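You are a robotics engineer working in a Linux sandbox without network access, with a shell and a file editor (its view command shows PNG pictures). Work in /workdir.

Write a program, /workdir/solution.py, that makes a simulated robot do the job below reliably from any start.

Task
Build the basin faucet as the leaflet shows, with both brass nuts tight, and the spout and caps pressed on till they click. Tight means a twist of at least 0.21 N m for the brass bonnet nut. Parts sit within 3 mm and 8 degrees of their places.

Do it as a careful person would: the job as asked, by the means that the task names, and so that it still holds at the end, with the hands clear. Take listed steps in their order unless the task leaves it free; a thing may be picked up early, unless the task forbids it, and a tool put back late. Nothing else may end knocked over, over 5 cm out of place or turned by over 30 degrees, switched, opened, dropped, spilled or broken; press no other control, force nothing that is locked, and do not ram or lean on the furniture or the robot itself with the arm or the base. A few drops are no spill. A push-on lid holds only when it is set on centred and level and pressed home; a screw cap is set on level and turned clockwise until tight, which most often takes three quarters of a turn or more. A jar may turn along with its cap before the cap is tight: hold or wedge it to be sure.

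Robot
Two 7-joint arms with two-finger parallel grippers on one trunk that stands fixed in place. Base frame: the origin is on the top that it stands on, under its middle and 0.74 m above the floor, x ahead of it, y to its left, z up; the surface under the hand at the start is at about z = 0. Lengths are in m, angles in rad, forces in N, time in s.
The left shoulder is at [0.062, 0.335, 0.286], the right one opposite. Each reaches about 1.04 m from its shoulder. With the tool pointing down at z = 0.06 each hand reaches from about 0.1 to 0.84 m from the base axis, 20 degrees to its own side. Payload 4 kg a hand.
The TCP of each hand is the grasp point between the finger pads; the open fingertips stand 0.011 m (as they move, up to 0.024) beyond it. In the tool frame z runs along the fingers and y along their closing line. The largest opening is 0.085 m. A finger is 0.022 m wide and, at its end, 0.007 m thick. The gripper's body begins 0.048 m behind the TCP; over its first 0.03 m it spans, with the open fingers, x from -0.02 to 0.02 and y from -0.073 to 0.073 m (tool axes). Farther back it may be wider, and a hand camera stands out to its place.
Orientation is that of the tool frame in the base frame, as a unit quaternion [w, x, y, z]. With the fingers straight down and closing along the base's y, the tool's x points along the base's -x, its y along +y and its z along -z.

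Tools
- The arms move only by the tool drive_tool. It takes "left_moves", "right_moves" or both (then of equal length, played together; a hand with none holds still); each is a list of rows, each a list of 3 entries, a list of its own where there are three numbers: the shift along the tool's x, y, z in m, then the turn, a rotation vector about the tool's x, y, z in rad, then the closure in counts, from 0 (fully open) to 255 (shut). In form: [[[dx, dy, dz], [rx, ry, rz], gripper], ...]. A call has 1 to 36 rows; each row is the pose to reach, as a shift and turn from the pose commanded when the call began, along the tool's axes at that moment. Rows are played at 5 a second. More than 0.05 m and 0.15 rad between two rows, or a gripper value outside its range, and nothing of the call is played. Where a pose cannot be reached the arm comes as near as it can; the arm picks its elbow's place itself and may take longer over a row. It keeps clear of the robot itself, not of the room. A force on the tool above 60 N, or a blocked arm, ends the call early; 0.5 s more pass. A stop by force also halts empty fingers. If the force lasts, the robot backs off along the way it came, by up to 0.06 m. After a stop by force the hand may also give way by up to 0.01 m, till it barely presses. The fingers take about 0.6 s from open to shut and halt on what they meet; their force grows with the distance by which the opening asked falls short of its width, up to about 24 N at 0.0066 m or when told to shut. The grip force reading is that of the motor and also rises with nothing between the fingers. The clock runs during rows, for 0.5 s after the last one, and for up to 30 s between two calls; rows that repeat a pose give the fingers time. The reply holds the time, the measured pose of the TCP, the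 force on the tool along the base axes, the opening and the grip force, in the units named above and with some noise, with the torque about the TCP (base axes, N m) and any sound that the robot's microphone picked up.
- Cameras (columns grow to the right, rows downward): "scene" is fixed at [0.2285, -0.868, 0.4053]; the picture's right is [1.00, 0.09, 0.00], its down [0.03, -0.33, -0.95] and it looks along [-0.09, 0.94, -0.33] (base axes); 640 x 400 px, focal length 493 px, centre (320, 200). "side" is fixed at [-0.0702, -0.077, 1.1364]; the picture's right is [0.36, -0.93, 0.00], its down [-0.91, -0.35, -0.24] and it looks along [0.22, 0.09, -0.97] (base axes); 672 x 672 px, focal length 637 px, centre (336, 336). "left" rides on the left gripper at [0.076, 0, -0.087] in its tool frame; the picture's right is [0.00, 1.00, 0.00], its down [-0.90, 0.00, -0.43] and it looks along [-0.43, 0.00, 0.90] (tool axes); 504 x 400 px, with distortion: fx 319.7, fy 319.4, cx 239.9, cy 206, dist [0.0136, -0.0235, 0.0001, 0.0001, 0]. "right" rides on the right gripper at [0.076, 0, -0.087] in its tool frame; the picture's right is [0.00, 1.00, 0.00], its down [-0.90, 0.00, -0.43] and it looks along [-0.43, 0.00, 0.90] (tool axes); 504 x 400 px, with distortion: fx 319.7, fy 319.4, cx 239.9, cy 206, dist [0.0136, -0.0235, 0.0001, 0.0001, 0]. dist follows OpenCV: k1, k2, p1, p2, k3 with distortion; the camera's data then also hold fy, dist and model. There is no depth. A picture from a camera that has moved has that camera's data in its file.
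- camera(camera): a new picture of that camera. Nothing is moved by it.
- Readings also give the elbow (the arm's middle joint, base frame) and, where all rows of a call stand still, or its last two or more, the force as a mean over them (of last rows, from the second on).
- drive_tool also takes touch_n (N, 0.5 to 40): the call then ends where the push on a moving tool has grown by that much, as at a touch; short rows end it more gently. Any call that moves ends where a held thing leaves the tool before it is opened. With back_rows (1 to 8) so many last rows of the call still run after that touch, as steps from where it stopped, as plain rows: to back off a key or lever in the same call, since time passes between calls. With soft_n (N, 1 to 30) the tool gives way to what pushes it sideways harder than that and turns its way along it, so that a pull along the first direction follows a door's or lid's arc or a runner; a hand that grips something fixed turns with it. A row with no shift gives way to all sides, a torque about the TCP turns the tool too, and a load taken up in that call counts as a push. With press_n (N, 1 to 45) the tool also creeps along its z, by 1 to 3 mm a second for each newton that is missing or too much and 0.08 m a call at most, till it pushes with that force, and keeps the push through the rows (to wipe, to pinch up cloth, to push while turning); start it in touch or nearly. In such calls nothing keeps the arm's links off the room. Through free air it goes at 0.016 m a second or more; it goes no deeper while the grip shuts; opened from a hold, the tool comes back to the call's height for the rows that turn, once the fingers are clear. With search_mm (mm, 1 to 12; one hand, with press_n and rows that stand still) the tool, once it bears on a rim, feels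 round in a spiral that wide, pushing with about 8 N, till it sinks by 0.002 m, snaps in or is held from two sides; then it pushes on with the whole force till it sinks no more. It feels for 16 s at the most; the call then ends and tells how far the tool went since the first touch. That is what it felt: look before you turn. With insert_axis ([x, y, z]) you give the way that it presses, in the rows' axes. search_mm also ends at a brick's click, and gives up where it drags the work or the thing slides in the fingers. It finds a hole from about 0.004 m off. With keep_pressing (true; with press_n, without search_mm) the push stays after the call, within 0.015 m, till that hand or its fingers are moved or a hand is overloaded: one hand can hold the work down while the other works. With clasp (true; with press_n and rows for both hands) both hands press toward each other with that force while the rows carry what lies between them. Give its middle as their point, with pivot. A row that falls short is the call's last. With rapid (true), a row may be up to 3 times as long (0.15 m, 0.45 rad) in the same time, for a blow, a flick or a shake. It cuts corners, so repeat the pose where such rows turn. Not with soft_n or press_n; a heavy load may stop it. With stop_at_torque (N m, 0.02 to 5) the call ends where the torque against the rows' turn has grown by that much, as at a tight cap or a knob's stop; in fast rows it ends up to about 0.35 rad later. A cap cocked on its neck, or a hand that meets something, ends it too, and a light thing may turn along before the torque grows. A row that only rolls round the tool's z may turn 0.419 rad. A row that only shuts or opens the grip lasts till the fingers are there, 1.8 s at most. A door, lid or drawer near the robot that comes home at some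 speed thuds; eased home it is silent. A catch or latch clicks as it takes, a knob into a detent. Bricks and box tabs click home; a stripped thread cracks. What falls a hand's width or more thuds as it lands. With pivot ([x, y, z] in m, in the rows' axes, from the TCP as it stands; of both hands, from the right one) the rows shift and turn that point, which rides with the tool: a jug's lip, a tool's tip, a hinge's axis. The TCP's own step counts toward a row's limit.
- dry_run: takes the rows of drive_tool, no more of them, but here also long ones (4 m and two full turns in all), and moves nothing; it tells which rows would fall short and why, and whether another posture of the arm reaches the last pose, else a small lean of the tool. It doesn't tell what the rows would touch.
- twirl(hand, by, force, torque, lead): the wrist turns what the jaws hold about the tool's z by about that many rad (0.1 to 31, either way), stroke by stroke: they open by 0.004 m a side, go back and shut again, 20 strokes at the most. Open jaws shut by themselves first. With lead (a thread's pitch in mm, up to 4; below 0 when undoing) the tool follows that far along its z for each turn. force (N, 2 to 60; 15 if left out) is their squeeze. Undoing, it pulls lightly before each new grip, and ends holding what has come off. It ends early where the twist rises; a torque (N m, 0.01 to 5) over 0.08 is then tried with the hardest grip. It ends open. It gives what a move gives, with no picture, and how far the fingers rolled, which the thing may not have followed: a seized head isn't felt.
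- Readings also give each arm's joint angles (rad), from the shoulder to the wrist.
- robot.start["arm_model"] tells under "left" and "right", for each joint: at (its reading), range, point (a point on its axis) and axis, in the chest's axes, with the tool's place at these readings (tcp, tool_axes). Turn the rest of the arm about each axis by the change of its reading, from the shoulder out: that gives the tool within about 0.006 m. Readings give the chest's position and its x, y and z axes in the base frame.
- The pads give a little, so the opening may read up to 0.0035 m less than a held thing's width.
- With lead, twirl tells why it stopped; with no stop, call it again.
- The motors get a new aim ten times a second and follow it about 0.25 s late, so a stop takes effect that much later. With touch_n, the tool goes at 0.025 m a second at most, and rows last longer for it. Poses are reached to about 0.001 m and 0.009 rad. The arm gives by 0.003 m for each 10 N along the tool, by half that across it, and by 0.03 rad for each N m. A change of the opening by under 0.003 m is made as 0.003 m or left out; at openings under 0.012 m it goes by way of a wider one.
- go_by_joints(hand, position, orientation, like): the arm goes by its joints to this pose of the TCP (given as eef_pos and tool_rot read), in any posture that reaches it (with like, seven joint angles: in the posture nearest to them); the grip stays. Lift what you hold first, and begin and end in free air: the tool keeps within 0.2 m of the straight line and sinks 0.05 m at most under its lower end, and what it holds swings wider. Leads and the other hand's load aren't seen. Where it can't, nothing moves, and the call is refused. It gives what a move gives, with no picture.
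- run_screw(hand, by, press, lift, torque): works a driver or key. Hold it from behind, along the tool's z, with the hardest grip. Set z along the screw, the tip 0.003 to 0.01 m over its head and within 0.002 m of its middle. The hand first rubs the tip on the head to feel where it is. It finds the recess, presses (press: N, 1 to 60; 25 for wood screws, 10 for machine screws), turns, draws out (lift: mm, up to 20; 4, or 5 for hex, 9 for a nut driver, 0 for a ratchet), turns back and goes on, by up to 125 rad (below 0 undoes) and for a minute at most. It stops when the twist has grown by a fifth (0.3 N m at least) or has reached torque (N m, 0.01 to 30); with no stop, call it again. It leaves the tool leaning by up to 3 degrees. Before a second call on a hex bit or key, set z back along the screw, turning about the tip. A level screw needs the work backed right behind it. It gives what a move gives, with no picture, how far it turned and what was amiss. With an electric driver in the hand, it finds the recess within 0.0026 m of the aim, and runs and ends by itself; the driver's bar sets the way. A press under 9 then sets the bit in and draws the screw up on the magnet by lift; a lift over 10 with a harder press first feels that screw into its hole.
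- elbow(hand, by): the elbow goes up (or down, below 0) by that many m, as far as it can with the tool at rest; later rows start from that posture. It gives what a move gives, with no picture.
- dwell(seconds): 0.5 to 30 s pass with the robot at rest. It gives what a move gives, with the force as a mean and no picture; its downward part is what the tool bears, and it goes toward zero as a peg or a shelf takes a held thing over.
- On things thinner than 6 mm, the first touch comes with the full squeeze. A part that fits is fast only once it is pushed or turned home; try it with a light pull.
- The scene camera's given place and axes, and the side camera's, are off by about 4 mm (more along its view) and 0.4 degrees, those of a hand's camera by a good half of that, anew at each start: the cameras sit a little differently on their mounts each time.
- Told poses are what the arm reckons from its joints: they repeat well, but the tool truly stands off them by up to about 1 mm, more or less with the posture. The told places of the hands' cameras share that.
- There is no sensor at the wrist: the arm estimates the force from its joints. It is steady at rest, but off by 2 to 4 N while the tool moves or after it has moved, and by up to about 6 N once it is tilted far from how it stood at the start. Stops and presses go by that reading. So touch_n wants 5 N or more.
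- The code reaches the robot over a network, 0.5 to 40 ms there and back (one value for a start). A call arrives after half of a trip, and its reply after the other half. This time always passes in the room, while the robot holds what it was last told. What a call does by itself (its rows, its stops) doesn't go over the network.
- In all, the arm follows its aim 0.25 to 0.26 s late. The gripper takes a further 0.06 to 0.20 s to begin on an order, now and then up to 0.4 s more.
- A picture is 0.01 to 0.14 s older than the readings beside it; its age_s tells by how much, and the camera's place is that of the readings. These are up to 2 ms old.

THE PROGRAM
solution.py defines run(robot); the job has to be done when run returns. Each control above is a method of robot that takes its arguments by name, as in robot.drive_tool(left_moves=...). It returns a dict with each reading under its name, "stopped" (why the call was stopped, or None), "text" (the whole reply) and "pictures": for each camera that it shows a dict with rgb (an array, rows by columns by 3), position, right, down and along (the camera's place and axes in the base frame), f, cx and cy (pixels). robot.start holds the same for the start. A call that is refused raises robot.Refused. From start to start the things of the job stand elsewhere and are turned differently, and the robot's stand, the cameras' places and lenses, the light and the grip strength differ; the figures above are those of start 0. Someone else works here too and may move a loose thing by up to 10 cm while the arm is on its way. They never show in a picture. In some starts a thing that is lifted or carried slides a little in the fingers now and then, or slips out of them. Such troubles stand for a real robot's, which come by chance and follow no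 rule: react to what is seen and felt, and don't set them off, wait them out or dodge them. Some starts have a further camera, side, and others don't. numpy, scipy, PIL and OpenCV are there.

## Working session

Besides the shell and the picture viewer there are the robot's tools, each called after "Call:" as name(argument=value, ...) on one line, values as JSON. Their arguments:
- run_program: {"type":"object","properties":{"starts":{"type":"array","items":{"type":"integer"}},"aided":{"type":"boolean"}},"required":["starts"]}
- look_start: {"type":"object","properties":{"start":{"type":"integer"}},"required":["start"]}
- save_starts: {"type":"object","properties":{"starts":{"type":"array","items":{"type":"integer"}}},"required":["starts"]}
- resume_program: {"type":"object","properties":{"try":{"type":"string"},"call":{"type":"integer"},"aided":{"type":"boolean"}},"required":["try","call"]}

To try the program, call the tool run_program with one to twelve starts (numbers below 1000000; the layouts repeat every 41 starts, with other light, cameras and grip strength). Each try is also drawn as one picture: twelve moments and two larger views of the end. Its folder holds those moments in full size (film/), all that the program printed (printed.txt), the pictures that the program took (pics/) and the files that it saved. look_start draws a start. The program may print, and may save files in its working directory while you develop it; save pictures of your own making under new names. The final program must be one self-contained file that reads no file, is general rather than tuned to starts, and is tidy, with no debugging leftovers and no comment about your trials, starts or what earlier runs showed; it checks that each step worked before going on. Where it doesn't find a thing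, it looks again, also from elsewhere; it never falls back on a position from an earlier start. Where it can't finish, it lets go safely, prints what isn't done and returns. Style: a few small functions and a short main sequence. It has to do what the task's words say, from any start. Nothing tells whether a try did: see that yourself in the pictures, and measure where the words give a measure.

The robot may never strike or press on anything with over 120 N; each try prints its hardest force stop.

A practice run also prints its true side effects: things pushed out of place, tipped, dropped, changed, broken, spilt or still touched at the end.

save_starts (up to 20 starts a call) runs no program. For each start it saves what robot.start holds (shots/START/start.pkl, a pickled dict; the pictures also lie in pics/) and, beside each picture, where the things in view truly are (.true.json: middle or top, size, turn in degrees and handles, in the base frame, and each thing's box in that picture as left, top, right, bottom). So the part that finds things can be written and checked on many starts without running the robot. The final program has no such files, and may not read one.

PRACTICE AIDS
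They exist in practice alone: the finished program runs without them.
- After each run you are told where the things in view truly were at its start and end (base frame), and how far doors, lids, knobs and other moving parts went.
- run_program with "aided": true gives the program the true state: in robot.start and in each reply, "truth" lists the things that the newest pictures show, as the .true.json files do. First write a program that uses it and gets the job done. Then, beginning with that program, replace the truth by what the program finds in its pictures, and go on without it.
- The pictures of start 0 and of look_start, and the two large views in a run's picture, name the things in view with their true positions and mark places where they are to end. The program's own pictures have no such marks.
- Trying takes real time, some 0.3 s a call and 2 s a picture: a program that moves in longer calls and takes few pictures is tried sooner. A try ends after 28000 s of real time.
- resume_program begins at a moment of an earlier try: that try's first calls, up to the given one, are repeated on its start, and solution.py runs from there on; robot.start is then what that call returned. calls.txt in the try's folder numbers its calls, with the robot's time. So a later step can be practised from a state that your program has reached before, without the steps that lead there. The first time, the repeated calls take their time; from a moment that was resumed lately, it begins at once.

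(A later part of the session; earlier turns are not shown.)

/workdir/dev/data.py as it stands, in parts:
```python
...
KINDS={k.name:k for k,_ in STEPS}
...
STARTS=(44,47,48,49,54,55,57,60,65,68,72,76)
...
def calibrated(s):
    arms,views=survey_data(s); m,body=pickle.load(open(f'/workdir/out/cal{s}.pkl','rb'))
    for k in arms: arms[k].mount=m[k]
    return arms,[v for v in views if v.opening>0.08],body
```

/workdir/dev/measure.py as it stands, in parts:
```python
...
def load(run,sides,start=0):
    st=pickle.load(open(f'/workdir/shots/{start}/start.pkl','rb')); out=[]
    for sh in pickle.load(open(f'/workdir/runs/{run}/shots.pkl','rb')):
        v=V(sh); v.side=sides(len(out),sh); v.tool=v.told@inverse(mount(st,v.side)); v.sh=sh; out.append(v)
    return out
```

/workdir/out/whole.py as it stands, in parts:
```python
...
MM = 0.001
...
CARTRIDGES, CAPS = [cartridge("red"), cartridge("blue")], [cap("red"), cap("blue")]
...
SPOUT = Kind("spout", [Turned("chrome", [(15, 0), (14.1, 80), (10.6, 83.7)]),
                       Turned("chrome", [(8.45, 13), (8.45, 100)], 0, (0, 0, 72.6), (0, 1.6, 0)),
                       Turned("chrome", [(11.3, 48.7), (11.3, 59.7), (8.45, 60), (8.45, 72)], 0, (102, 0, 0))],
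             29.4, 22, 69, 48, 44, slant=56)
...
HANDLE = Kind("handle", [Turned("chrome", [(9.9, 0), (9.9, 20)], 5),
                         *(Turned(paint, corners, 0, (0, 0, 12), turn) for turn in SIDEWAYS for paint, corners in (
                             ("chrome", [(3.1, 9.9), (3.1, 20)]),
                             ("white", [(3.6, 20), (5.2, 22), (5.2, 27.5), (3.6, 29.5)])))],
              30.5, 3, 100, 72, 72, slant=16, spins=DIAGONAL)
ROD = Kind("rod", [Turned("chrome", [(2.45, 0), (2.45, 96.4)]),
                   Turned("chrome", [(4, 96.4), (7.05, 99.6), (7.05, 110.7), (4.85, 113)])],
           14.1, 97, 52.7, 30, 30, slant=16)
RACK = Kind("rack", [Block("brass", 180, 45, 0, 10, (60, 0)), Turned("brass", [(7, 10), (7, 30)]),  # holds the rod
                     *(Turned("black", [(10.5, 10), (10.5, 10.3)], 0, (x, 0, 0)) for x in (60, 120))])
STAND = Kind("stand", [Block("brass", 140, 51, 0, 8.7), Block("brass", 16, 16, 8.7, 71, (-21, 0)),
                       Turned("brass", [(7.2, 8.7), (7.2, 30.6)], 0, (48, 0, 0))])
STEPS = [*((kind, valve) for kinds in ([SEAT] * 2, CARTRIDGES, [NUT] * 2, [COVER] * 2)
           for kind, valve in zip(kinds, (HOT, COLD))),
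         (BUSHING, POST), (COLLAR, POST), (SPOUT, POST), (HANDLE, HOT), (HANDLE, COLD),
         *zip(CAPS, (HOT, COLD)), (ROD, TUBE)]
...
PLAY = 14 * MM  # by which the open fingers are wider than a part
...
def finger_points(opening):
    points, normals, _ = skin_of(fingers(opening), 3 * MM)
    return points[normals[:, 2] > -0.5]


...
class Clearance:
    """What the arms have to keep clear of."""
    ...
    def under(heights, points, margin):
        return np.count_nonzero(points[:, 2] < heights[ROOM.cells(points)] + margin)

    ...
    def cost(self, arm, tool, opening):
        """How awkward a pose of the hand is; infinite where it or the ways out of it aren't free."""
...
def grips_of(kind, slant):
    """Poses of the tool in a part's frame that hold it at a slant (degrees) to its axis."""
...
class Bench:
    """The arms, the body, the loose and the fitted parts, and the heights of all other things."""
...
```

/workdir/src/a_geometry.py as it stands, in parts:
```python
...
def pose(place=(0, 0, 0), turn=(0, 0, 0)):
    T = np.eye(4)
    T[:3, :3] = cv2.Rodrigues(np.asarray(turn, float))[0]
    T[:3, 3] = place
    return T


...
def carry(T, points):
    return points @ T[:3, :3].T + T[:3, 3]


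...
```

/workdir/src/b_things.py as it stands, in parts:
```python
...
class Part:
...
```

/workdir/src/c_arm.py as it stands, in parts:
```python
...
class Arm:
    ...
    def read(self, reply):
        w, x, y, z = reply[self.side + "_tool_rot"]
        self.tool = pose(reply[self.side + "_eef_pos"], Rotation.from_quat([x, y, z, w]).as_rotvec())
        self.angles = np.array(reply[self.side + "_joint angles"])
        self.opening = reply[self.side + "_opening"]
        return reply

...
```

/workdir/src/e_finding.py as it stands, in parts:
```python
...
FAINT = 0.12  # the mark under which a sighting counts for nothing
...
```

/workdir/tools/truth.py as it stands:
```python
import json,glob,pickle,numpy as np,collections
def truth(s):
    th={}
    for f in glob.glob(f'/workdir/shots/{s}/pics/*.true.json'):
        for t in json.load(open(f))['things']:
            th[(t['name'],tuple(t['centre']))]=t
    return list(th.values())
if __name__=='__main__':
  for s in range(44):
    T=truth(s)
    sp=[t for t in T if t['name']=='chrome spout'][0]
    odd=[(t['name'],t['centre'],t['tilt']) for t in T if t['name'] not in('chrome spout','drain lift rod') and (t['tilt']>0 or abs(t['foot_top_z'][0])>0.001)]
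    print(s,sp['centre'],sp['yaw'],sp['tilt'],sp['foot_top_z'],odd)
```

```bash
cd /workdir && cat src/e_finding.py src/f_planning.py
```

```text
# ---------------------------------------------------------------- finding things on the table

class Plan:
    """A rectangle of the table as seen from straight above, in square cells."""

    def __init__(self, low, high, cell):
        self.low, self.cell = np.array(low[:2]), cell
        self.size = np.rint((high[:2] - self.low) / cell).astype(int)

    def cells(self, points):
        return tuple(np.rint(np.clip((points[:, :2] - self.low) / self.cell, 0, self.size - 1)).astype(int).T)

    def places(self, cells):
        return np.column_stack([self.low + self.cell * np.column_stack(cells), 0 * cells[0]])

    def widened(self, image, by):
        return cv2.dilate(image, cv2.getStructuringElement(cv2.MORPH_ELLIPSE, (2 * round(by / self.cell) + 1,) * 2))

    def drawn(self, view, image, height):
        """An image over a view, laid on the level plane at that height."""
        plane = [[0, self.cell, self.low[0]], [self.cell, 0, self.low[1]], [0, 0, height], [0, 0, 1]]
        return cv2.warpPerspective(np.uint8(image * view.clear), view.lens @ inverse(view.camera)[:3] @ plane,
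                                   self.size[::-1].tolist(), flags=cv2.WARP_INVERSE_MAP | cv2.INTER_LINEAR)

    def share(self, views, paint, height):
        """How well a paint fits at that height, as a mean of the views."""
        total = sum(self.drawn(view, view.paints[..., PAINTS.index(paint)], height) / 255 for view in views)
        return np.float32(total / (0.25 + sum(self.drawn(view, 1, height) for view in views)))


ROOM = Plan((-0.2, -0.95), (1.2, 0.95), 2 * MM)
FAINT = 0.12  # the mark under which a sighting counts for nothing


def likely_poses(views, plan, shape, lay, yaws, count):
    """Where a shape, laid so and turned by one of the yaws, fits the plan views best."""
    skin, normals, paints = skin_of(placed(shape, lay), 1.5 * MM)
    top = (normals[:, 2] > 0.5) & in_sight(placed(shape, lay), skin, 9 * Z)
    patches = {paint: skin[top & (paints == paint)] for paint in set(paints[top])}
    shares = {paint: plan.share(views, paint, patch[:, 2].mean()) for paint, patch in patches.items()}
    grounds = [worth * plan.share(views, paint, skin[top, 2].mean()) for paint, worth in GROUNDS.items() if paint not in paints]
    bulky = plan.widened(1 - plan.widened(np.uint8(grounds[0] > 0.5), 0.06), 0.065)
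    half = np.full(2, plan.cell * (np.linalg.norm(skin[:, :2], axis=1).max() // plan.cell + 6))
    window, peaks = Plan(-half, half, plan.cell), []
    for yaw in yaws:
        fit, whole = 1, np.zeros(window.size, np.float32)
        for paint, patch in patches.items():
            stencil = 0 * whole
            stencil[window.cells(carry(pose(turn=yaw * Z), patch))] = 1
            fit, whole = fit * cv2.filter2D(shares[paint], -1, stencil / stencil.sum()), np.maximum(whole, stencil)
        ring = plan.widened(whole, 12 * MM) - plan.widened(whole, 3 * MM)
        fit *= cv2.filter2D(np.max(grounds, axis=0), -1, ring / ring.sum()) ** 2 * (1 - bulky)
        cells = np.nonzero((fit >= cv2.dilate(fit, np.ones((15, 15)))) & (fit > max(0.005, fit.max() / 4)))
        peaks += [(fit, yaw, place) for fit, place in zip(fit[cells], plan.places(cells))]
    kept = []
    for _, yaw, place in sorted(peaks, key=lambda peak: -peak[0])[:200]:
        if all(np.linalg.norm(place - other) > 0.7 * half[0] or abs(wrapped(yaw - turned)) > 2 for turned, other in kept):
            kept.append((yaw, place))
    return [pose(place, yaw * Z) @ lay for yaw, place in kept[:count]]


def best_views(views, place, count=3):
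    showing = [view for view in views if view.clear[view.cells(place)]]
    return sorted(showing, key=lambda view: np.linalg.norm(view.camera[:3, 3] - place))[:count]


def match(views, shape, T, slack, rounds):
    """The pose about T at which a shape fits best, found by ever closer tries, and its marks."""
    dice = np.random.default_rng(0)
    for scale in [*0.6 ** np.arange(rounds), 0]:
        changes = dice.normal(size=(160 if scale else 1, 6)) * scale @ slack
        sights = [Sight(view, placed(shape, T)) for view in views]
        middle = np.mean([solid.frame[:3, 3] for solid in placed(shape, T)], axis=0)
        moves = pose(middle) @ poses(changes[:, :3], changes[:, 3:]) @ pose(-middle)
        marks = sum((sight.rate(moves) * sight.share for sight in sights), 0 * changes[:, :3])
        best = changes[np.argsort(-marks.sum(axis=1))[:4]].mean(axis=0)
        T = nudged(pose(middle), best) @ pose(-middle) @ T
    return T, marks[0] / max(sum(sight.share for sight in sights), 0.6)


def resting(shape, turn):
    """The pose of a shape that is turned so and lies on the table, its middle over the origin."""
    skin = next(skin_of(placed(shape, pose(turn=turn)), 2 * MM))
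    return pose(-np.array([*(skin.min(axis=0) + skin.max(axis=0))[:2] / 2, skin[:, 2].min()]), turn)


def lays_of(kind, fallen):
    """How a kind of thing may rest, as poses and yaws: as it is laid out, or else fallen."""
    if fallen or kind is SPOUT:
        return [(resting(kind.shape, turn), np.radians(ROUND)) for turn in SIDEWAYS[2:3 + (kind is SPOUT)]]
    return [(resting(kind.shape, 0 * Z), np.radians({RACK: range(0, 360, 10), STAND: ROUND, HANDLE: ROUND[:6]}.get(kind, [0])))]


def sighted(views, kind, T, reach=4):
    """The part that a thing of this kind near T turns out to be in the views, with its mark."""
    views = best_views(views, T[:3, 3])
    lying = int(T[2, 2] < 0.95)
    T = match(views, kind.shape, T, play((reach, reach, 5 * lying), (8 * lying, 8 * lying, 7)), 2 + 3 * lying)[0]
    T = refine(views, kind.shape, T, play((1, 1, lying), (lying, lying, 2)), (2, 1.5))
    edges, paints, around = match(views, kind.shape, T, np.eye(6), 0)[1]
    return Part(kind, T, (edges + 0.3) * paints * around ** 2)


def overlap(a, b):
    """Whether much of one of two shapes lies within the other."""
    return any(inside(one, next(skin_of(other, 6 * MM)), 4 * MM).mean() > 0.4 for one, other in ((a, b), (b, a)))


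def find_parts(views, plan, kinds, known, fallen=False):
    """The parts of these kinds that fit the views best and don't stand where known shapes do."""
    sightings = [sighted(views, kind, T) for kind in dict.fromkeys(kinds) for lay, yaws in lays_of(kind, fallen)
                 for T in likely_poses(views, plan, kind.shape, lay, yaws, 2 + 2 * kinds.count(kind))]
    places = []
    for part in sorted(sightings, key=lambda part: -part.mark):
        if part.mark > FAINT and not any(overlap(part.solids, shape) for shape in known):
            near = [place for place in places if apart(place[0].pose, part.pose) < 0.2]
            same = next((place for place in near if overlap(part.solids, place[0].solids)), None)
            places.append([part]) if same is None else same.append(part)
    choices = [[next((part for part in place if part.kind is kind), Part(kind, None)) for place in places] for kind in kinds]
    worth = np.array([[max(part.mark - FAINT, 0) for part in row] for row in choices])
    return [choices[i][j] for i, j in zip(*linear_sum_assignment(-worth)) if worth[i, j]]


def find_body(views):
    """The body's pose, from its size, its edges and its red and blue dots, or None."""
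    blobs = cv2.erode(np.uint8(ROOM.share(views, "table", 0.01) < 0.5), np.ones((29, 29)))
    _, labels, stats, _ = cv2.connectedComponentsWithStats(blobs)
    found = [(0.6, None)]
    for label in np.flatnonzero(abs(stats[:, cv2.CC_STAT_AREA] - 5000) < 4000):
        middle, sides, degrees = cv2.minAreaRect(ROOM.places(np.nonzero(labels == label))[:, :2].astype(np.float32))
        near = best_views(views, np.array([*middle, 0]))
        for yaw in np.radians(degrees + 90 * (sides[0] > sides[1]) + np.array([0, 180])):
            T, marks = match(near, BODY, pose((*middle, 0), yaw * Z) @ pose(8 * MM * X), play((12, 12, 0), (0, 0, 4)), 5)
            found.append((marks[0] + match(near, DOTS, T, play((2, 2, 0), (0, 0, 0)), 1)[1][1], T))
    return max(found, key=lambda fit: fit[0])[1]


def carve(views, known, back):
    """How high other things than the known may stand on each cell: up to where a view sees the table behind.

    The leaflet leans the way of back, and what lies beyond the table's edge counts as wall.
    """
    def covered(height):
        return np.max([ROOM.drawn(view, view.paints[..., 0], height) for view in views], axis=0) < 150

    hidden = [np.uint8(view.silhouette([solid for shape in known for solid in shape], 4)) for view in views]
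    explained, open_to_view = (np.max([ROOM.drawn(view, mask == wanted, 0) for view, mask in zip(views, hidden)], axis=0)
                               for wanted in (1, 0))
    ground = np.uint8(covered(3 * MM) & (explained <= open_to_view))
    leaflet = ROOM.widened(np.uint8(cv2.blur(ROOM.share(views, "chrome", 0.05), (41, 41)) > 0.5), 0.05)
    heights, standing = np.zeros(ROOM.size, np.float32), ground
    for height in np.arange(0.012, 0.3, 0.012):
        heights[standing > 0] = height
        foot = np.roll(ground, np.rint(back[:2] * height / 1.45 / ROOM.cell).astype(int), axis=(0, 1))
        standing = standing & covered(height) & (foot | ~leaflet)
    _, labels, stats, _ = cv2.connectedComponentsWithStats(cv2.erode(1 - ground, np.ones((5, 5))))
    outline = cv2.convexHull(cv2.findNonZero(np.uint8(labels == 1 + stats[1:, cv2.CC_STAT_AREA].argmax())))
    heights[ROOM.widened(cv2.fillConvexPoly(0 * ground, outline, 1), 0.02) == 0] = 2
    heights[:ROOM.cells(np.zeros((1, 3)))[0][0]] = 0.1
    return heights


# ---------------------------------------------------------------- planning moves

STAND_OFF = pose(-0.09 * Z)  # from a grip to where the hand's camera looks at it
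PLAY = 14 * MM  # by which the open fingers are wider than a part
HAND_POINTS = next(skin_of(HAND, 10 * MM))
LINK_RING = 0.045 * np.vstack([np.eye(3), -np.eye(3)])


@functools.cache
def finger_points(opening):
    points, normals, _ = skin_of(fingers(opening), 3 * MM)
    return points[normals[:, 2] > -0.5]


def relief(shapes):
    """The heights of some shapes over the cells of the room."""
    heights = np.zeros(ROOM.size, np.float32)
    rims = [next(edges_of([solid], 9 * Z, 2 * MM)) for shape in shapes for solid in shape]
    for rim in sorted(rims, key=lambda rim: rim[:, 2].max()):
        cv2.fillConvexPoly(heights, cv2.convexHull(np.column_stack(ROOM.cells(rim)[::-1])), rim[:, 2].max())
    return heights


class Clearance:
    """What the arms have to keep clear of."""

    def __init__(self, bench, without=None):
        self.near = np.maximum(bench.other_things, relief(bench.shapes(without)))
        self.far = ROOM.widened(self.near, 12 * MM)

    @staticmethod
    def under(heights, points, margin):
        return np.count_nonzero(points[:, 2] < heights[ROOM.cells(points)] + margin)

    def allows(self, arm, angles, wide_points=np.empty((0, 3))):
        """Whether the hand, the arm and more points of the tool frame stay well clear in a posture."""
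        tool, joints = arm.chain(angles)
        links = (np.linspace(joints[3], joints[5], 9)[:, None] + LINK_RING).reshape(-1, 3)
        return not self.under(self.far, np.vstack([carry(tool, HAND_POINTS), links, carry(tool, wide_points)]), 8 * MM)

    def cost(self, arm, tool, opening):
        """How awkward a pose of the hand is; infinite where it or the ways out of it aren't free."""
        points = carry(tool, finger_points(opening))
        if self.under(self.near, points, 0.8 * MM):
            return np.inf
        postures = [arm.posture(T) for T in (tool, tool @ STAND_OFF, shifted(tool, 0.1 * Z))]
        if any(angles is None or not self.allows(arm, angles) for angles in postures):
            return np.inf
        strain = max(max(0.35 - arm.leeway(angles), 0.7 - abs(angles[3]), 0.25 - abs(angles[5]), 0) for angles in postures)
        crowding = self.under(self.far, points, 0.8 * MM) / 400
        return 2 * angle_between(tool[:3, 2], -Z) ** 2 + strain + crowding + 0.01 * abs(postures[0] - arm.angles).sum()


@functools.cache
def grips_of(kind, slant):
    """Poses of the tool in a part's frame that hold it at a slant (degrees) to its axis."""
    slant, width = np.radians(slant), kind.width * MM
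    middle = (kind.tips + 11 * abs(np.sin(slant)) + 4 * np.cos(slant)) * MM
    grips = [pose(middle * Z, spin * Z) @ pose(turn=(np.pi + slant) * Y) @ pose((4 * MM - fingertip(width)) * Z)
             for spin in np.radians(kind.spins)]
    points = np.vstack([finger_points(width + PLAY), HAND_POINTS])
    return [grip for grip in grips if not inside(kind.shape, carry(grip, points), 1.5 * MM).any()]


def choose_grip(bench, part, goal, most_slant):
    """The arm and grip for taking a part to the goal, and how it is turned there; or None."""
    clearance, best = Clearance(bench, part), (np.inf, None)

    def cheapest(arm, T, grips):
        level = [grip for grip in grips if abs((T @ grip)[2, 1]) < 0.14]
        return min([(np.inf, None), *((clearance.cost(arm, T @ grip, part.kind.width * MM + PLAY)
                                       + 2 * abs((T @ grip)[2, 1]), grip) for grip in level)], key=lambda option: option[0])

    for slant, arm in itertools.product(sorted(range(-most_slant, most_slant + 1, 8), key=abs), bench.arms):
        if 2 * np.radians(slant) ** 2 < best[0]:
            cost, grip = cheapest(arm, part.pose, grips_of(part.kind, slant))
            more, end = cheapest(arm, goal, grips_of(part.kind, slant)) if cost < best[0] else (np.inf, None)
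            if cost + more < best[0]:
                best = cost + more, (arm, grip, end @ inverse(grip))
    return best[1]


def travel(bench, arm, tool):
    """Takes a hand to a pose by the lowest free way, with the other arm out of it."""
    for other in bench.arms:
        if other is not arm and tool is not arm.rest and np.linalg.norm((other.tool - other.rest)[:3, 3]) > 0.02:
            travel(bench, other, other.rest)
    clearance, points = Clearance(bench), finger_points(round(arm.opening, 3))[::5]
    if arm.load:
        points = np.vstack([points, next(skin_of(arm.load.solids, 6 * MM))])
    for rise, lift in sorted(itertools.product(np.arange(0, 0.3, 0.03), repeat=2), key=sum):
        first, last = shifted(arm.tool, lift * Z), shifted(tool, rise * Z)
        start, end = arm.posture(first) if lift else arm.angles, arm.posture(last)
        if start is None or end is None:
            continue
        way = np.linspace(start, end, int(abs(end - start).max() / 0.04) + 3)[1:-1]
        if all(clearance.allows(arm, angles, points) for angles in way[np.argsort(np.arange(len(way)) % 5)]):
            if lift:
                arm.reach(first)
            arm.swing(last, end)
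            return arm.reach(tool)
    raise Trouble(f"the {arm.side} arm has no free way")


def free_places(bench, part):
    """Poses on the bare table between the arms, the roomiest first."""
    room = cv2.distanceTransform(np.uint8(Clearance(bench, part).near == 0), cv2.DIST_L2, 5) * ROOM.cell
    places = np.array(list(itertools.product(np.arange(0.2, 0.62, 0.02), np.arange(-0.3, 0.31, 0.02), [0])))
    worth = np.minimum(room[ROOM.cells(places)], 0.06) - 0.1 * np.linalg.norm(places - 0.38 * X, axis=1)
    kept = []
    for place in places[np.argsort(-worth)[:120]]:
        if all(np.linalg.norm(place - other) > 0.07 for other in kept):
            kept.append(place)
    return [pose(place) for place in kept]
```

```bash
cd /workdir && cat src/g_bench.py src/h_job.py
```

```text
# ---------------------------------------------------------------- what is known of the table

SURVEY = [((0.38, 0.27), (0.16, 0.48), 85), ((0.45, 0.27), (0.45, 0.52), 85), ((0.57, 0.22), (0.70, 0.28), 85),
          ((0.57, 0.05), (0.78, 0.03), 85), ((0.53, 0.17), (0.42, 0.20), 45), ((0.38, 0.10), (0.22, 0.10), 85),
          ((0.36, 0.19), (0.20, 0.22), 20)]  # eye, target and opening (mm), for the left arm


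class Bench:
    """The arms, the body, the loose and the fitted parts, and the heights of all other things."""

    def __init__(self, robot):
        self.arms = [Arm(robot, side) for side in ("left", "right")]
        self.body, self.loose, self.fitted = None, [], []
        self.other_things, self.surveys = np.zeros(ROOM.size, np.float32), 0

    def fixed(self):
        body = [] if self.body is None else [placed(BODY, self.body)]
        return [POLE, *(arm.foot for arm in self.arms), *body, *(part.solids for part in self.fitted)]

    def shapes(self, without=None):
        return self.fixed() + [part.solids for part in self.loose if part is not without]

    def look_around(self):
        """Pictures of the whole table, each time from a little elsewhere."""
        aside = np.array([(0, 0, 0.52), (0.04, -0.03, 0.46), (-0.02, -0.02, 0.49)][self.surveys % 3])
        self.surveys += 1
        for arm, (eye, target, opening) in itertools.product(self.arms, SURVEY):
            try:
                arm.set_fingers(opening * MM)
                travel(self, arm, arm.aimed(((*eye, 0) + aside) * arm.mirror, (*target, 0) * arm.mirror, -Y))
                yield arm.look()
            except (Trouble, arm.robot.Refused) as trouble:
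                print("one view is left out:", trouble)

    def survey(self):
        """Finds the body, if need be, and all that is still loose."""
        views = list(self.look_around())
        if self.body is None:
            for arm in self.arms:
                calibrate_on_fingers(arm, [view for view in views if view.arm is arm])
            body = find_body(views)
            if body is None:
                raise Trouble("the faucet's body isn't seen")
            self.body = calibrate(self.arms, views, body)
        table = ROOM.places(np.nonzero(cv2.erode(ROOM.share(views, "table", 0), np.ones((15, 15))) > 0.5))
        plan = Plan(table.min(axis=0) - 0.03, table.max(axis=0) + 0.03, 3 * MM)
        wanted = [kind for kind, _ in STEPS[len(self.fitted):]]
        self.loose = find_parts(views, plan, [RACK, STAND, *(kind for kind in wanted if kind is not ROD)], self.fixed())
        self.loose += [Part(ROD, part.pose @ pose(5 * MM * Z)) for part in self.loose if part.kind is RACK]
        for part in self.loose:
            if part.kind in wanted:
                wanted.remove(part.kind)
        self.loose += find_parts(views, plan, wanted, self.shapes(), fallen=True)
        self.other_things = carve(views, self.shapes(), -self.body[:3, 0])

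    def loose_part(self, kind):
        """The best seen loose part of a kind."""
        if not any(part.kind is kind for part in self.loose):
            self.survey()
        parts = [part for part in self.loose if part.kind is kind]
        if not parts:
            raise Trouble(f"no {kind.name} is seen")
        return max(parts, key=lambda part: part.mark)

    def review(self, part, views):
        """Measures a loose part in close views, and seeks it there if it was moved."""
        seen = sighted(views, part.kind, part.pose)
        if seen.mark < max(0.2, part.mark / 2):
            plan = Plan(part.pose[:3, 3] - 0.2, part.pose[:3, 3] + 0.2, 2 * MM)
            seen = max([seen, *(found for fallen in (False, True) for found in find_parts(
                views, plan, [part.kind], self.shapes(part), fallen))], key=lambda found: found.mark)
        if seen.mark < 0.2:
            self.loose.remove(part)
            raise Trouble(f"the {part.kind.name} is no longer where it was")
        part.pose = seen.pose


# ---------------------------------------------------------------- handling parts

def close_views(bench, arm, part):
    """A picture of a part from where the hand is, and two more from the sides if it lies flat."""
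    views, tool = [arm.look()], arm.tool
    for side in (-1, 1) if part.pose[2, 2] < 0.95 else ():
        swung = nudged(part.pose, np.r_[0.03 * Z, 0.35 * side * unit(np.cross(tool[:3, 1], Z))]) @ inverse(part.pose) @ tool
        with contextlib.suppress(Trouble):
            travel(bench, arm, swung)
            views.append(arm.look())
    return views


def take(bench, part, goal, most_slant):
    """Looks at a loose part and lifts it; gives the arm and the part's pose at the goal, or None if no grip suits."""
    for _ in range(4):
        choice = choose_grip(bench, part, goal, most_slant)
        if choice is None:
            return None
        arm, grip, turn = choice
        travel(bench, arm, part.pose @ grip @ STAND_OFF)
        arm.set_fingers(part.kind.width * MM + PLAY)
        planned = part.pose
        bench.review(part, close_views(bench, arm, part))
        if np.linalg.norm((part.pose - planned)[:3, 3]) < 5 * MM and np.linalg.norm(turn_of(inverse(planned) @ part.pose)) < 0.1:
            break
    else:
        raise Trouble(f"the {part.kind.name} doesn't stay put")
    if np.linalg.norm((arm.tool - planned @ grip @ STAND_OFF)[:3, 3]) > 5 * MM:
        travel(bench, arm, part.pose @ grip @ STAND_OFF)
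    grasp(arm, part, grip)
    bench.loose.remove(part)
    arm.reach(shifted(arm.tool, 0.04 * Z), step=0.01)
    return arm, goal @ turn


def grasp(arm, part, grip):
    """Slides the open fingers over a part and shuts them on it."""
    arm.reach(part.pose @ grip @ pose(-0.035 * Z))
    arm.reach(part.pose @ grip, step=0.005, touch_n=8)
    arm.set_fingers(part.kind.squeeze * MM)
    if not -4.5 < arm.opening / MM - part.kind.width < 2.5:
        raise Trouble(f"the fingers didn't shut on the {part.kind.name}")
    arm.load = Part(part.kind, inverse(grip))


def let_go(arm):
    """Opens the fingers and backs away along them."""
    arm.set_fingers(max(arm.opening, arm.load.kind.width * MM if arm.load else 0) + PLAY - 2 * MM)
    arm.load = None
    arm.move(arm.tool @ pose(-0.03 * Z), step=0.01)
    arm.move(arm.tool @ pose(-0.06 * Z))


def feel_load(arm, view):
    """Measures how the part sits in the fingers."""
    load, pads = arm.load, view.tool @ pose((fingertip(arm.opening) - 6 * MM) * Z)
    shape = placed(load.kind.shape, inverse(pads) @ view.tool @ load.pose)
    if abs(arm.opening / MM - load.kind.width) > 5 or Sight(view, placed(shape, pads), held=True).rate(np.eye(4)[None])[0, 1] < 0.25:
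        arm.load = None
        raise Trouble(f"the {load.kind.name} slipped out")
    found = refine([view], shape, pads, play((1.5, 0.3, 0.4), (0.3, 1, 0.5), view.tool), held=True)
    load.pose = inverse(view.tool) @ found @ inverse(pads) @ view.tool @ load.pose


def line_up(bench, arm, place):
    """Brings the held part to a pose given on the body, by what the camera sees of both; gives the body's pose."""
    for _ in range(4):
        view = arm.look()
        feel_load(arm, view)
        screens = [solid for part in bench.fitted for solid in part.solids] + placed(arm.load.solids, view.tool)
        body = refine([view], BODY, bench.body, play((1.5, 1.5, 0.7), (0.1, 0.1, 0.3)), screens=screens)
        off = apart(view.tool @ arm.load.pose, body @ place)
        arm.move(body @ place @ inverse(arm.load.pose), step=0.004)
        if off < 0.5 * MM:
            break
    return body


def set_on(bench, arm, goal):
    """Lowers the held part to its goal on the body, as far as it goes without force."""
    kind, place = arm.load.kind, inverse(bench.body) @ goal
    above = pose((kind.entry + 6 - kind.release) * MM * Z)
    travel(bench, arm, goal @ above @ inverse(arm.load.pose))
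    for attempt in range(4):
        body = line_up(bench, arm, place @ above)

        def short():
            return (arm.tool @ arm.load.pose - body @ place)[2, 3] / MM

        arm.move(body @ place @ inverse(arm.load.pose), step=0.003, touch_n=6)
        if kind in CARTRIDGES and 2 < short() < 9:
            arm.move(shifted(arm.tool, 2 * MM * Z))
            place = place @ pose(turn=np.pi / 2 * np.sign(arm.angles[6] * arm.signs[6]) * Z)
            arm.move(body @ shifted(place, (short() + 0.5) * MM * Z) @ inverse(arm.load.pose))
            arm.move(body @ place @ inverse(arm.load.pose), step=0.002, touch_n=6)
        if short() > 2 + 4 * (kind in CAPS) and kind is not SEAT:
            arm.press(9, 1, search_mm=3)
            arm.move(shifted(arm.tool, -short() * MM * Z), step=0.003, touch_n=6)
        if short() < 2 + 4 * (kind in CAPS):
            return body @ place
        arm.move(shifted(arm.tool, (kind.entry + 6 - kind.release - short()) * MM * Z), step=0.005)
    raise Trouble(f"the {kind.name} doesn't go on")


def set_down(bench, arm, goal):
    """Stands the held part on the table."""
    kind = arm.load.kind
    travel(bench, arm, shifted(goal, 0.025 * Z) @ inverse(arm.load.pose))
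    feel_load(arm, arm.look())
    arm.move(shifted(goal, 0.01 * Z) @ inverse(arm.load.pose), step=0.005)
    arm.move(shifted(goal, -1 * MM * Z) @ inverse(arm.load.pose), step=0.002, touch_n=5)
    let_go(arm)
    bench.loose.append(Part(kind, goal, 0.4))


def fetch(bench, kind, goal):
    """Takes a part of a kind so that it can go to the goal, by way of a free place if need be."""
    part = bench.loose_part(kind)
    taken = take(bench, part, goal, kind.slant)
    if taken:
        return taken
    for place in free_places(bench, part):
        taken = choose_grip(bench, Part(kind, place), goal, kind.slant) and take(bench, part, place, 56)
        if taken:
            set_down(bench, *taken)
            return fetch(bench, kind, goal)
    raise Trouble(f"the {kind.name} can't be reached")


def click_home(arm):
    if not any(arm.press(force, 6) for force in (10, 16, 22)):
        raise Trouble(f"the {arm.load.kind.name} didn't click")


def regrip(bench, part, ends):
    """Puts the open fingers of an upright hand round a part on the body, so that they can turn it by these angles."""
    kind = part.kind
    clearance, opening = Clearance(bench, part), kind.width * MM + PLAY
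    cost, arm, grip = min(((max(clearance.cost(arm, part.pose @ pose(turn=end * Z) @ grip, opening) for end in ends), arm, grip)
                           for arm in bench.arms for grip in grips_of(kind, 0)), key=lambda option: option[0])
    if cost == np.inf:
        raise Trouble(f"the {kind.name} can't be reached from above")
    travel(bench, arm, part.pose @ grip @ STAND_OFF)
    arm.set_fingers(opening)
    view = arm.look()
    body = refine([view], BODY, bench.body, play((1.5, 1.5, 0.7), (0.1, 0.1, 0.3)),
                  screens=[solid for other in (part, *bench.fitted) for solid in other.solids])
    grasp(arm, Part(kind, body @ inverse(bench.body) @ part.pose), grip)
    return arm


def tighten(bench, arm, nut):
    if angle_between(arm.tool[:3, 2], -Z) > 0.04:
        let_go(arm)
        arm = regrip(bench, nut, [0])
    for torque in (0.3, 0.3, 0.3):
        reply = arm.read(arm.robot.twirl(hand=arm.side, by=30, force=20, torque=torque, lead=1.5))
        if "torque" in (reply["stopped"] or ""):
            break
    else:
        raise Trouble("the nut doesn't get tight")
    arm.read(arm.robot.twirl(hand=arm.side, by=1, force=20, torque=0.4, lead=1.5))
    return arm


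def swing_spout(bench, arm, spout):
    let_go(arm)
    front = -bearing((inverse(bench.body) @ spout.pose)[:3, 0])
    arm = regrip(bench, Part(SPOUT_TOP, spout.pose), np.linspace(0, front, 9))
    arm.move(arm.tool @ pose(turn=-front * Z))
    click_home(arm)
    spout.pose = spout.pose @ pose(turn=front * Z)
    return arm


def fit(bench, kind, spot):
    """One step of the leaflet."""
    arm, goal = fetch(bench, kind, bench.body @ pose(np.array([*spot, kind.release]) * MM))
    set_on(bench, arm, goal)
    part = Part(kind, goal)
    if kind is NUT:
        arm = tighten(bench, arm, part)
    elif kind is SPOUT:
        arm = swing_spout(bench, arm, part)
    elif kind in CAPS:
        click_home(arm)
    let_go(arm)
    part.pose = shifted(part.pose, (kind.home - kind.release) * MM * Z)
    check(bench, arm, part)
    bench.fitted.append(part)


def check(bench, arm, part):
    arm.look()


def make_safe(bench):
    """Leaves both hands empty and clear of the things."""
    for arm in bench.arms:
        if arm.load:
            kind = arm.load.kind
            arm.move(shifted(arm.tool, 0.05 * Z), step=0.01)
            held = Part(kind, arm.tool @ arm.load.pose)
            with contextlib.suppress(Trouble):
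                set_down(bench, arm, free_places(bench, None)[0] @ pose(turn=bearing(held.pose[:3, 0]) * Z))
        if arm.tool[2, 3] < 0.2:
            let_go(arm)


def run(robot):
    bench, troubles = Bench(robot), 0
    while len(bench.fitted) < len(STEPS) and troubles < 6:
        try:
            if bench.body is None:
                bench.survey()
            fit(bench, *STEPS[len(bench.fitted)])
            troubles = 0
        except (Trouble, robot.Refused) as trouble:
            print("trouble:", trouble)
            troubles += 1
            make_safe(bench)
    if len(bench.fitted) < len(STEPS):
        print("not done:", ", ".join(kind.name for kind, _ in STEPS[len(bench.fitted):]))
```

```bash
cd /workdir && cat dev/data.py dev/p9.py dev/stub.py dev/fitdim.py; ls tools; ls runs | tail -20; ls out | head -80
```

```text
import sys,pickle,glob,types,time,os
sys.path[:0]=['/workdir/tools']
_src=''.join(open(f).read() for f in sorted(glob.glob('/workdir/src/*.py')))
open('/workdir/out/whole.py','w').write(_src); sys.path.insert(0,'/workdir/out')
from whole import *
import whole
from truth import truth
np.set_printoptions(precision=3,suppress=True,linewidth=220)
KINDS={k.name:k for k,_ in STEPS}
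NAMES={'rubber seat':'seat','red valve cartridge':'red cartridge','blue valve cartridge':'blue cartridge','brass bonnet nut':'nut','chrome valve cover':'cover','nylon bushing':'bushing','chrome spout collar':'collar','chrome spout':'spout','cross handle':'handle','red index cap':'red cap','blue index cap':'blue cap','drain lift rod':'rod'}
STARTS=(44,47,48,49,54,55,57,60,65,68,72,76)
class Bot:
    def __init__(s,start): s.start=start
def survey_data(s,run='016'):
    D=pickle.load(open(f'/workdir/runs/{run}_start{s}/shots.pkl','rb')); st=dict(D['start']); st['pictures']={}
    for x in D['shots']:
        T=pose(st[x['side']+'_eef_pos'],Rotation.from_quat(np.roll(st[x['side']+'_tool_rot'],-1)).as_rotvec())@x['mount']
        st['pictures'][x['side']]=dict(position=T[:3,3],right=T[:3,0],down=T[:3,1],along=T[:3,2])
    arms={k:Arm(Bot(st),k) for k in('left','right')}; views=[]
    for x in D['shots']:
        a=arms[x['side']]; a.opening=x['opening']; views.append(View(x['pic'],x['tool'],a))
    return arms,views
def true_parts(s):
    return [(NAMES[t['name']],pose([*t['centre'][:2],t['foot_top_z'][0]],(0,0,np.radians(t['yaw']))),t) for t in truth(s%41)]
def crop(v,P,half,k,marks=()):
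    c=v.pixels(P); M=np.array([[k,0,half*k-c[0]*k],[0,k,half*k-c[1]*k]]); im=cv2.warpAffine(v.rgb[:,:,::-1],M,(int(2*half*k),)*2,flags=cv2.INTER_CUBIC)
    for sh,T in marks:
        eye=(inverse(T)@v.camera)[:3,3]; P,_=edges_of(sh,eye,0.0015); P=P[in_sight(sh,P,eye)]
        for u in (v.pixels(carry(T,P))@M[:,:2].T+M[:,2]+.5).astype(int):
            if 0<=u[0]<im.shape[1] and 0<=u[1]<im.shape[0]: im[u[1],u[0]]=(255,0,255)
    return im
def sheet(ims,n,name='a'):
    ims=list(ims)+[0*ims[0]]*(-len(ims)%n); cv2.imwrite(f'/workdir/out/{name}.png',np.vstack([np.hstack(ims[k:k+n]) for k in range(0,len(ims),n)]))
def calibrated(s):
    arms,views=survey_data(s); m,body=pickle.load(open(f'/workdir/out/cal{s}.pkl','rb'))
    for k in arms: arms[k].mount=m[k]
    return arms,[v for v in views if v.opening>0.08],body
from data import *
class Bot2:
    Refused=RuntimeError
    def __init__(s,start): s.start=start
for s in (map(int,sys.argv[1:]) if sys.argv[1:] else STARTS):
    arms,views,body=calibrated(s); t=time.time()
    B=Bench.__new__(Bench); B.arms=list(arms.values()); B.body=body; B.loose=[]; B.fitted=[]; B.surveys=0
    B.look_around=lambda:views; B.survey(); out=[]; t0=time.time()
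    for a in B.arms: a.robot=None
    pickle.dump((B.loose,B.other_things),open(f'../out/found{s}.pkl','wb'))
    for kind,spot in STEPS:
        ps=[p for p in B.loose if p.kind is kind]; goal=body@pose(np.array([*spot,kind.release])*MM)
        if not ps: out.append(kind.name+':NONE')
        else:
            p=ps[0]; c=choose_grip(B,p,goal,kind.slant); tag=''
            if c is None:
                for pl in free_places(B,p):
                    c=choose_grip(B,Part(kind,pl),goal,kind.slant) and choose_grip(B,p,pl,56)
                    if c: tag='via'; break
            if c is None: out.append(f'{kind.name}:FAIL{p.pose[:2,3]}')
            else:
                sl=np.degrees(angle_between(c[1][:3,2],-Z))
                if sl>1 or tag: out.append(f'{kind.name}:{c[0].side[0]}{sl:.0f}{tag}')
            B.loose.remove(p)
        B.fitted.append(Part(kind,body@pose(np.array([*spot,kind.home])*MM)))
    print(s,np.round([t0-t,time.time()-t0]),*out)

FULL_OPENING=0.0852
def camera_pose(p): return pose_of_axes(p["position"],p["right"],p["down"],p["along"])
import pickle
SH=[]
def View(picture,tool,arm):
    SH.append(dict(pic=dict(picture),tool=tool,opening=arm.opening,side=arm.side,mount=arm.told_mount))
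from data import *
def fitdim(make,p0,sig,items,reaches=(4,3,3,2,2,1.5,1.5,1.2),step=.001):
    """items: list of [views, T, slack(6x6), sight-kwargs]; shared params p; returns p, poses"""
    p=np.array(p0,float); p0=p.copy(); sig=np.array(sig,float); n=len(p); Ts=[it[1] for it in items]; A=np.zeros((len(items),6))
    for reach in reaches:
        N=n+6*len(items); W=np.eye(N); g=-np.r_[(p-p0)/sig,A.ravel()]; res=[]
        for i,(views,T0,slack,kw) in enumerate(items):
            T=nudged(T0,A[i]@slack)
            for v in views:
                eye=v.camera[:3,3]; S=Sight(v,placed(make(p),T),**kw)
                P,Wy=edges_of(placed(make(p),T),eye,step); seen=S.showing(P); P0=P[seen]
                if len(P0)<3: continue
                px=v.pixels(P0); nr=unit(v.pixels(P0+1e-4*Wy[seen])-px)@[[0,1],[-1,0]]
                J=np.zeros((N,len(P0)))
                for k in range(n):
                    for e in(1e-3,-1e-3):
                        q=p.copy(); q[k]+=e; Q=next(edges_of(placed(make(q),T),eye,step))
                        if len(Q)==len(P): J[k]=((v.pixels(Q[seen])-px)*nr).sum(1)/e*sig[k]; break
                for k in range(6):
                    J[n+6*i+k]=((v.pixels(carry(nudged(T0,(A[i]+np.eye(6)[k]*.01)@slack)@inverse(T),P0))-px)*nr).sum(1)*100
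                gaps,w=v.edge_gaps(px,nr,reach); w=w/(1+(gaps/(.35*reach))**2)**2; res.append(gaps[w>.1])
                W+=J*w@J.T; g+=J*w@gaps
        d=np.linalg.solve(W,g); p+=d[:n]*sig; A+=d[n:].reshape(-1,6)
    return p,np.sqrt(np.diag(np.linalg.inv(W))[:n])*sig,[nudged(it[1],a@it[2]) for it,a in zip(items,A)],np.concatenate(res).std()
ranges.py
reach.py
sheet.py
truth.py
009_start14
009_start40
010_start0
011_start0
012_start0
013_start0
014_start0
015_start0
016_start44
016_start47
016_start48
016_start49
016_start54
016_start55
016_start57
016_start60
016_start65
016_start68
016_start72
016_start76
D0.pkl
D1.pkl
a.png
b.png
c.png
cal44.pkl
cal47.pkl
cal48.pkl
cal49.pkl
cal54.pkl
cal55.pkl
cal57.pkl
cal60.pkl
cal65.pkl
cal68.pkl
cal72.pkl
cal76.pkl
found44.pkl
found47.pkl
found48.pkl
found49.pkl
found54.pkl
found55.pkl
found57.pkl
found60.pkl
found65.pkl
found68.pkl
found72.pkl
found76.pkl
l1
l2
side0.png
side12.png
side18.png
side24.png
side30.png
side36.png
side6.png
whole.py
```

View /workdir/start0/pics/000_side.png

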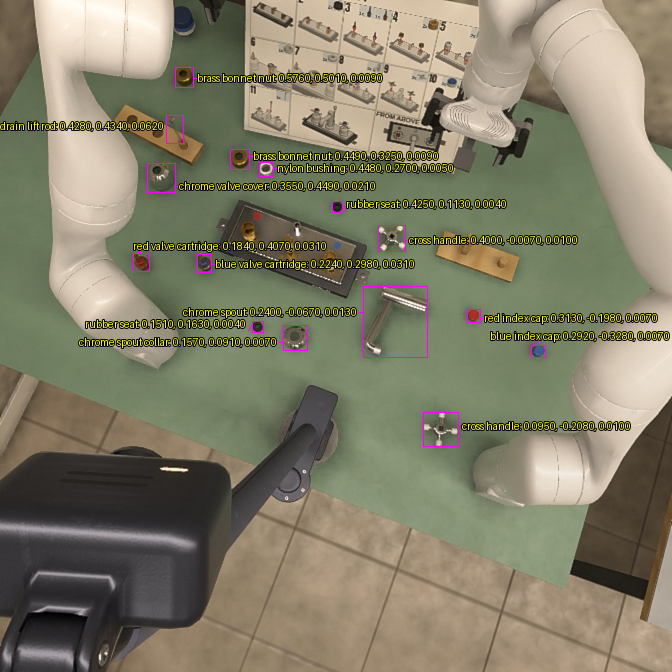

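```bash
cd /workdir && python - <<'E'
p='src/e_finding.py'; s=open(p).read()
s=s.replace("""    worth = np.array([[max(part.mark - FAINT, 0) for part in row] for row in choices])
""","""    worth = np.reshape([max(part.mark - FAINT, 0) for row in choices for part in row], (len(kinds), len(places)))
""")
open(p,'w').write(s)
E
cd dev && (OMP_NUM_THREADS=1 python p9.py 44 47 48 49 54 55 > ../out/l1 2>&1 & sleep 2; OMP_NUM_THREADS=1 python p9.py 57 60 65 68 72 76 > ../out/l2 2>&1; wait); cat ../out/l1 ../out/l2
```

```text
44 [19.  9.] seat:r16via red cartridge:l32via blue cartridge:l8 nut:l8 cover:l32via cover:r8 spout:r56 rod:r24via
47 [17.  7.] seat:l8 blue cartridge:l8 nut:l8 cover:l8 cover:NONE bushing:l24 collar:r8 spout:FAIL[ 0.425 -0.313] handle:r8 blue cap:l8
48 [17.  8.] cover:r16 cover:l8 bushing:l8 spout:FAIL[ 0.531 -0.371] handle:l16
49 [20.  7.] seat:l8 red cartridge:l8 nut:l8 nut:l32via cover:r8 cover:r8 spout:FAIL[0.364 0.021] handle:r16 red cap:NONE
54 [22. 10.] nut:l8 nut:l32via cover:l16 spout:FAIL[0.373 0.332] handle:r8 rod:r16
55 [20.  9.] seat:l8 blue cartridge:FAIL[0.665 0.076] nut:l32via cover:l16 cover:l48via spout:FAIL[0.412 0.209] handle:l16 rod:r16
57 [18.  7.] cover:r8 collar:l8 spout:r48 handle:r8 red cap:r8 blue cap:r8
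60 [19.  6.] blue cartridge:r16via cover:r8 bushing:r8 collar:l8 spout:FAIL[ 0.407 -0.474] handle:r8 handle:r8
65 [19.  8.] nut:r8 cover:l8 collar:r8 spout:FAIL[ 0.477 -0.29 ] blue cap:l8
68 [18.  4.] seat:l8 nut:l24 cover:l16 bushing:r16 spout:r56 handle:l24via rod:r16
72 [18.  6.] blue cartridge:l8 nut:r8 spout:r56
76 [21.  8.] blue cartridge:r40via cover:r24 cover:l48via spout:FAIL[ 0.183 -0.187] handle:r24via rod:r16
```

```bash
cd /workdir/dev && cat > p10.py <<'E'
from data import *
for s in (map(int,sys.argv[1:]) if sys.argv[1:] else STARTS):
    arms,views,body=calibrated(s)
    B=Bench.__new__(Bench); B.arms=list(arms.values()); B.body=body; B.fitted=[]
    L,B.other_things=pickle.load(open(f'../out/found{s}.pkl','rb'))
    for p in L: p.kind={**KINDS,'rack':RACK,'stand':STAND}[p.kind.name]
    B.loose=[p for p in L if p.kind in (SPOUT,HANDLE,ROD,RACK,STAND,*CAPS)]
    B.fitted=[Part(k,body@pose(np.array([*sp,k.home])*MM)) for k,sp in STEPS[:10]]
    p=[p for p in B.loose if p.kind is SPOUT][0]; goal=body@pose((0,0,.048)); C=Clearance(B,p)
    print(s,p.pose[:3,3],'x',p.pose[:3,0],'z',p.pose[:3,2],round(p.mark,2))
    for T,n in((p.pose,'pick'),(goal,'goal')):
      for a in B.arms:
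        row=[]
        for sl in range(24,96,8):
            G=[g for sg in(-1,1) for g in grips_of(SPOUT,sg*sl) if abs((T@g)[2,1])<.14]
            cs=[C.cost(a,T@g,.0294+PLAY) for g in G]
            fz=sum(not C.under(C.near,carry(T@g,finger_points(.0294+PLAY)),.0008) for g in G)
            row.append(f'{sl}:{len(G)}/{fz}/{sum(np.isfinite(cs))}')
        print('   ',n,a.side,*row)
E
python p10.py 44 47 48 49 54 55 60 65 76
```

```text
44 [0.34  0.05  0.016] x [-0.547 -0.836  0.05 ] z [-0.837  0.546 -0.035] 0.43
    pick left 24:0/0/0 32:4/2/0 40:4/2/0 48:4/2/0 56:4/2/0 64:4/2/0 72:4/2/0 80:4/2/1 88:4/2/1
    pick right 24:0/0/0 32:4/2/0 40:4/2/0 48:4/2/0 56:4/2/2 64:4/2/2 72:4/2/2 80:4/2/2 88:4/2/2
    goal left 24:28/28/26 32:26/26/14 40:26/26/12 48:26/26/12 56:30/30/4 64:30/22/2 72:34/22/0 80:34/22/0 88:34/10/0
    goal right 24:28/28/26 32:26/26/22 40:26/26/20 48:26/26/18 56:30/30/11 64:30/22/3 72:34/22/0 80:34/22/0 88:34/10/0
47 [ 0.425 -0.313  0.014] x [ 0.454 -0.889  0.058] z [-0.887 -0.444  0.13 ] 0.29
    pick left 24:0/0/0 32:4/0/0 40:4/0/0 48:4/0/0 56:4/2/0 64:4/2/0 72:4/2/0 80:4/2/0 88:4/2/0
    pick right 24:0/0/0 32:4/0/0 40:4/0/0 48:4/0/0 56:4/2/0 64:4/2/0 72:4/2/2 80:4/2/2 88:4/2/2
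    goal left 24:28/28/18 32:26/26/12 40:26/26/12 48:26/26/10 56:30/30/3 64:30/22/0 72:34/22/0 80:34/22/0 88:34/10/0
    goal right 24:28/28/20 32:26/26/24 40:26/26/23 48:26/26/22 56:30/30/9 64:30/22/1 72:34/22/1 80:34/22/0 88:34/10/0
48 [ 0.531 -0.371  0.017] x [-0.996  0.086  0.009] z [0.087 0.996 0.025] 0.36
    pick left 24:0/0/0 32:4/2/0 40:4/2/0 48:4/2/0 56:4/2/0 64:4/2/0 72:4/2/0 80:4/2/0 88:4/2/0
    pick right 24:0/0/0 32:4/2/0 40:4/2/0 48:4/2/0 56:4/2/0 64:4/2/1 72:4/2/2 80:4/2/2 88:4/2/2
    goal left 24:28/28/26 32:26/26/24 40:26/26/16 48:26/26/13 56:30/30/6 64:30/22/2 72:34/22/0 80:34/22/0 88:34/10/0
    goal right 24:28/28/26 32:26/26/24 40:26/26/24 48:26/26/16 56:30/30/8 64:30/22/0 72:34/22/0 80:34/22/0 88:34/10/0
49 [0.364 0.021 0.015] x [0.042 0.993 0.113] z [ 0.998 -0.046  0.037] 0.41
    pick left 24:0/0/0 32:4/0/0 40:4/0/0 48:4/0/0 56:4/0/0 64:4/0/0 72:4/0/0 80:4/0/0 88:4/2/0
    pick right 24:0/0/0 32:4/0/0 40:4/0/0 48:4/0/0 56:4/0/0 64:4/0/0 72:4/0/0 80:4/0/0 88:4/2/0
    goal left 24:28/28/20 32:26/26/19 40:26/26/18 48:26/26/18 56:30/30/8 64:30/22/0 72:34/22/0 80:34/22/0 88:34/10/0
    goal right 24:28/28/22 32:26/26/10 40:26/26/10 48:26/26/6 56:30/30/1 64:30/22/0 72:34/22/0 80:34/22/0 88:34/10/0
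54 [0.373 0.332 0.013] x [ 0.168 -0.981  0.093] z [-0.986 -0.166  0.025] 0.43
    pick left 24:0/0/0 32:4/2/0 40:4/2/0 48:4/2/0 56:4/2/0 64:4/2/0 72:4/2/0 80:4/2/0 88:4/2/1
    pick right 24:0/0/0 32:4/2/0 40:4/2/0 48:4/2/0 56:4/2/0 64:4/2/2 72:4/2/2 80:4/2/2 88:4/2/0
    goal left 24:28/28/24 32:26/26/14 40:26/26/12 48:26/26/12 56:30/30/4 64:30/22/2 72:34/22/0 80:34/22/0 88:34/10/0
    goal right 24:28/28/26 32:26/26/22 40:26/26/20 48:26/26/18 56:30/30/11 64:30/22/3 72:34/22/0 80:34/22/0 88:34/10/0
55 [0.412 0.209 0.014] x [-0.901  0.433 -0.008] z [ 0.434  0.901 -0.014] 0.45
    pick left 24:0/0/0 32:4/2/0 40:4/2/0 48:4/2/0 56:4/2/0 64:4/2/0 72:4/2/2 80:4/2/2 88:4/2/2
    pick right 24:0/0/0 32:4/2/0 40:4/2/0 48:4/2/0 56:4/2/0 64:4/2/0 72:4/2/0 80:4/2/0 88:4/2/1
    goal left 24:28/28/24 32:26/26/14 40:26/26/12 48:26/26/12 56:30/30/4 64:30/22/2 72:34/22/0 80:34/22/0 88:34/10/0
    goal right 24:28/28/24 32:26/26/22 40:26/26/20 48:26/26/18 56:30/30/11 64:30/22/3 72:34/22/0 80:34/22/0 88:34/10/0
60 [ 0.407 -0.474  0.027] x [ 0.422  0.901 -0.099] z [ 0.884 -0.433 -0.177] 0.36
    pick left 24:0/0/0 32:4/2/0 40:4/2/0 48:4/2/0 56:4/2/0 64:4/2/0 72:4/2/0 80:4/2/0 88:4/2/0
    pick right 24:0/0/0 32:4/2/0 40:4/2/0 48:4/2/0 56:4/2/0 64:4/2/0 72:4/2/0 80:4/2/0 88:4/2/0
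    goal left 24:28/28/26 32:26/26/16 40:26/26/14 48:26/26/12 56:30/30/6 64:30/22/2 72:34/22/0 80:34/22/0 88:34/10/0
    goal right 24:28/28/22 32:26/26/24 40:26/26/22 48:26/26/22 56:30/30/10 64:30/22/2 72:34/22/0 80:34/22/0 88:34/10/0
65 [ 0.477 -0.29   0.024] x [-0.342  0.94  -0.013] z [ 0.933  0.338 -0.121] 0.38
    pick left 24:0/0/0 32:4/2/0 40:4/2/0 48:4/2/0 56:4/2/0 64:4/2/0 72:4/2/0 80:4/2/0 88:4/2/0
    pick right 24:0/0/0 32:4/2/0 40:4/2/0 48:4/2/0 56:4/2/0 64:4/2/0 72:4/2/0 80:4/2/0 88:4/2/0
    goal left 24:28/28/26 32:26/26/24 40:26/26/24 48:26/26/18 56:30/30/8 64:30/22/2 72:34/22/0 80:34/22/0 88:34/10/0
    goal right 24:28/28/27 32:26/26/25 40:26/26/16 48:26/26/13 56:30/30/6 64:30/22/2 72:34/22/2 80:34/22/0 88:34/10/0
76 [ 0.183 -0.187  0.015] x [-0.996  0.073 -0.051] z [0.065 0.988 0.139] 0.43
    pick left 24:0/0/0 32:4/0/0 40:4/0/0 48:4/0/0 56:4/2/0 64:4/2/2 72:4/2/2 80:4/2/2 88:4/2/2
    pick right 24:0/0/0 32:4/0/0 40:4/0/0 48:4/0/0 56:4/2/0 64:4/2/1 72:4/2/1 80:4/2/0 88:4/2/0
    goal left 24:28/28/24 32:26/26/14 40:26/26/12 48:26/26/12 56:30/30/4 64:30/22/0 72:34/22/0 80:34/22/0 88:34/10/0
    goal right 24:28/28/26 32:26/26/22 40:26/26/20 48:26/26/18 56:30/30/11 64:30/22/2 72:34/22/0 80:34/22/0 88:34/10/0
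```

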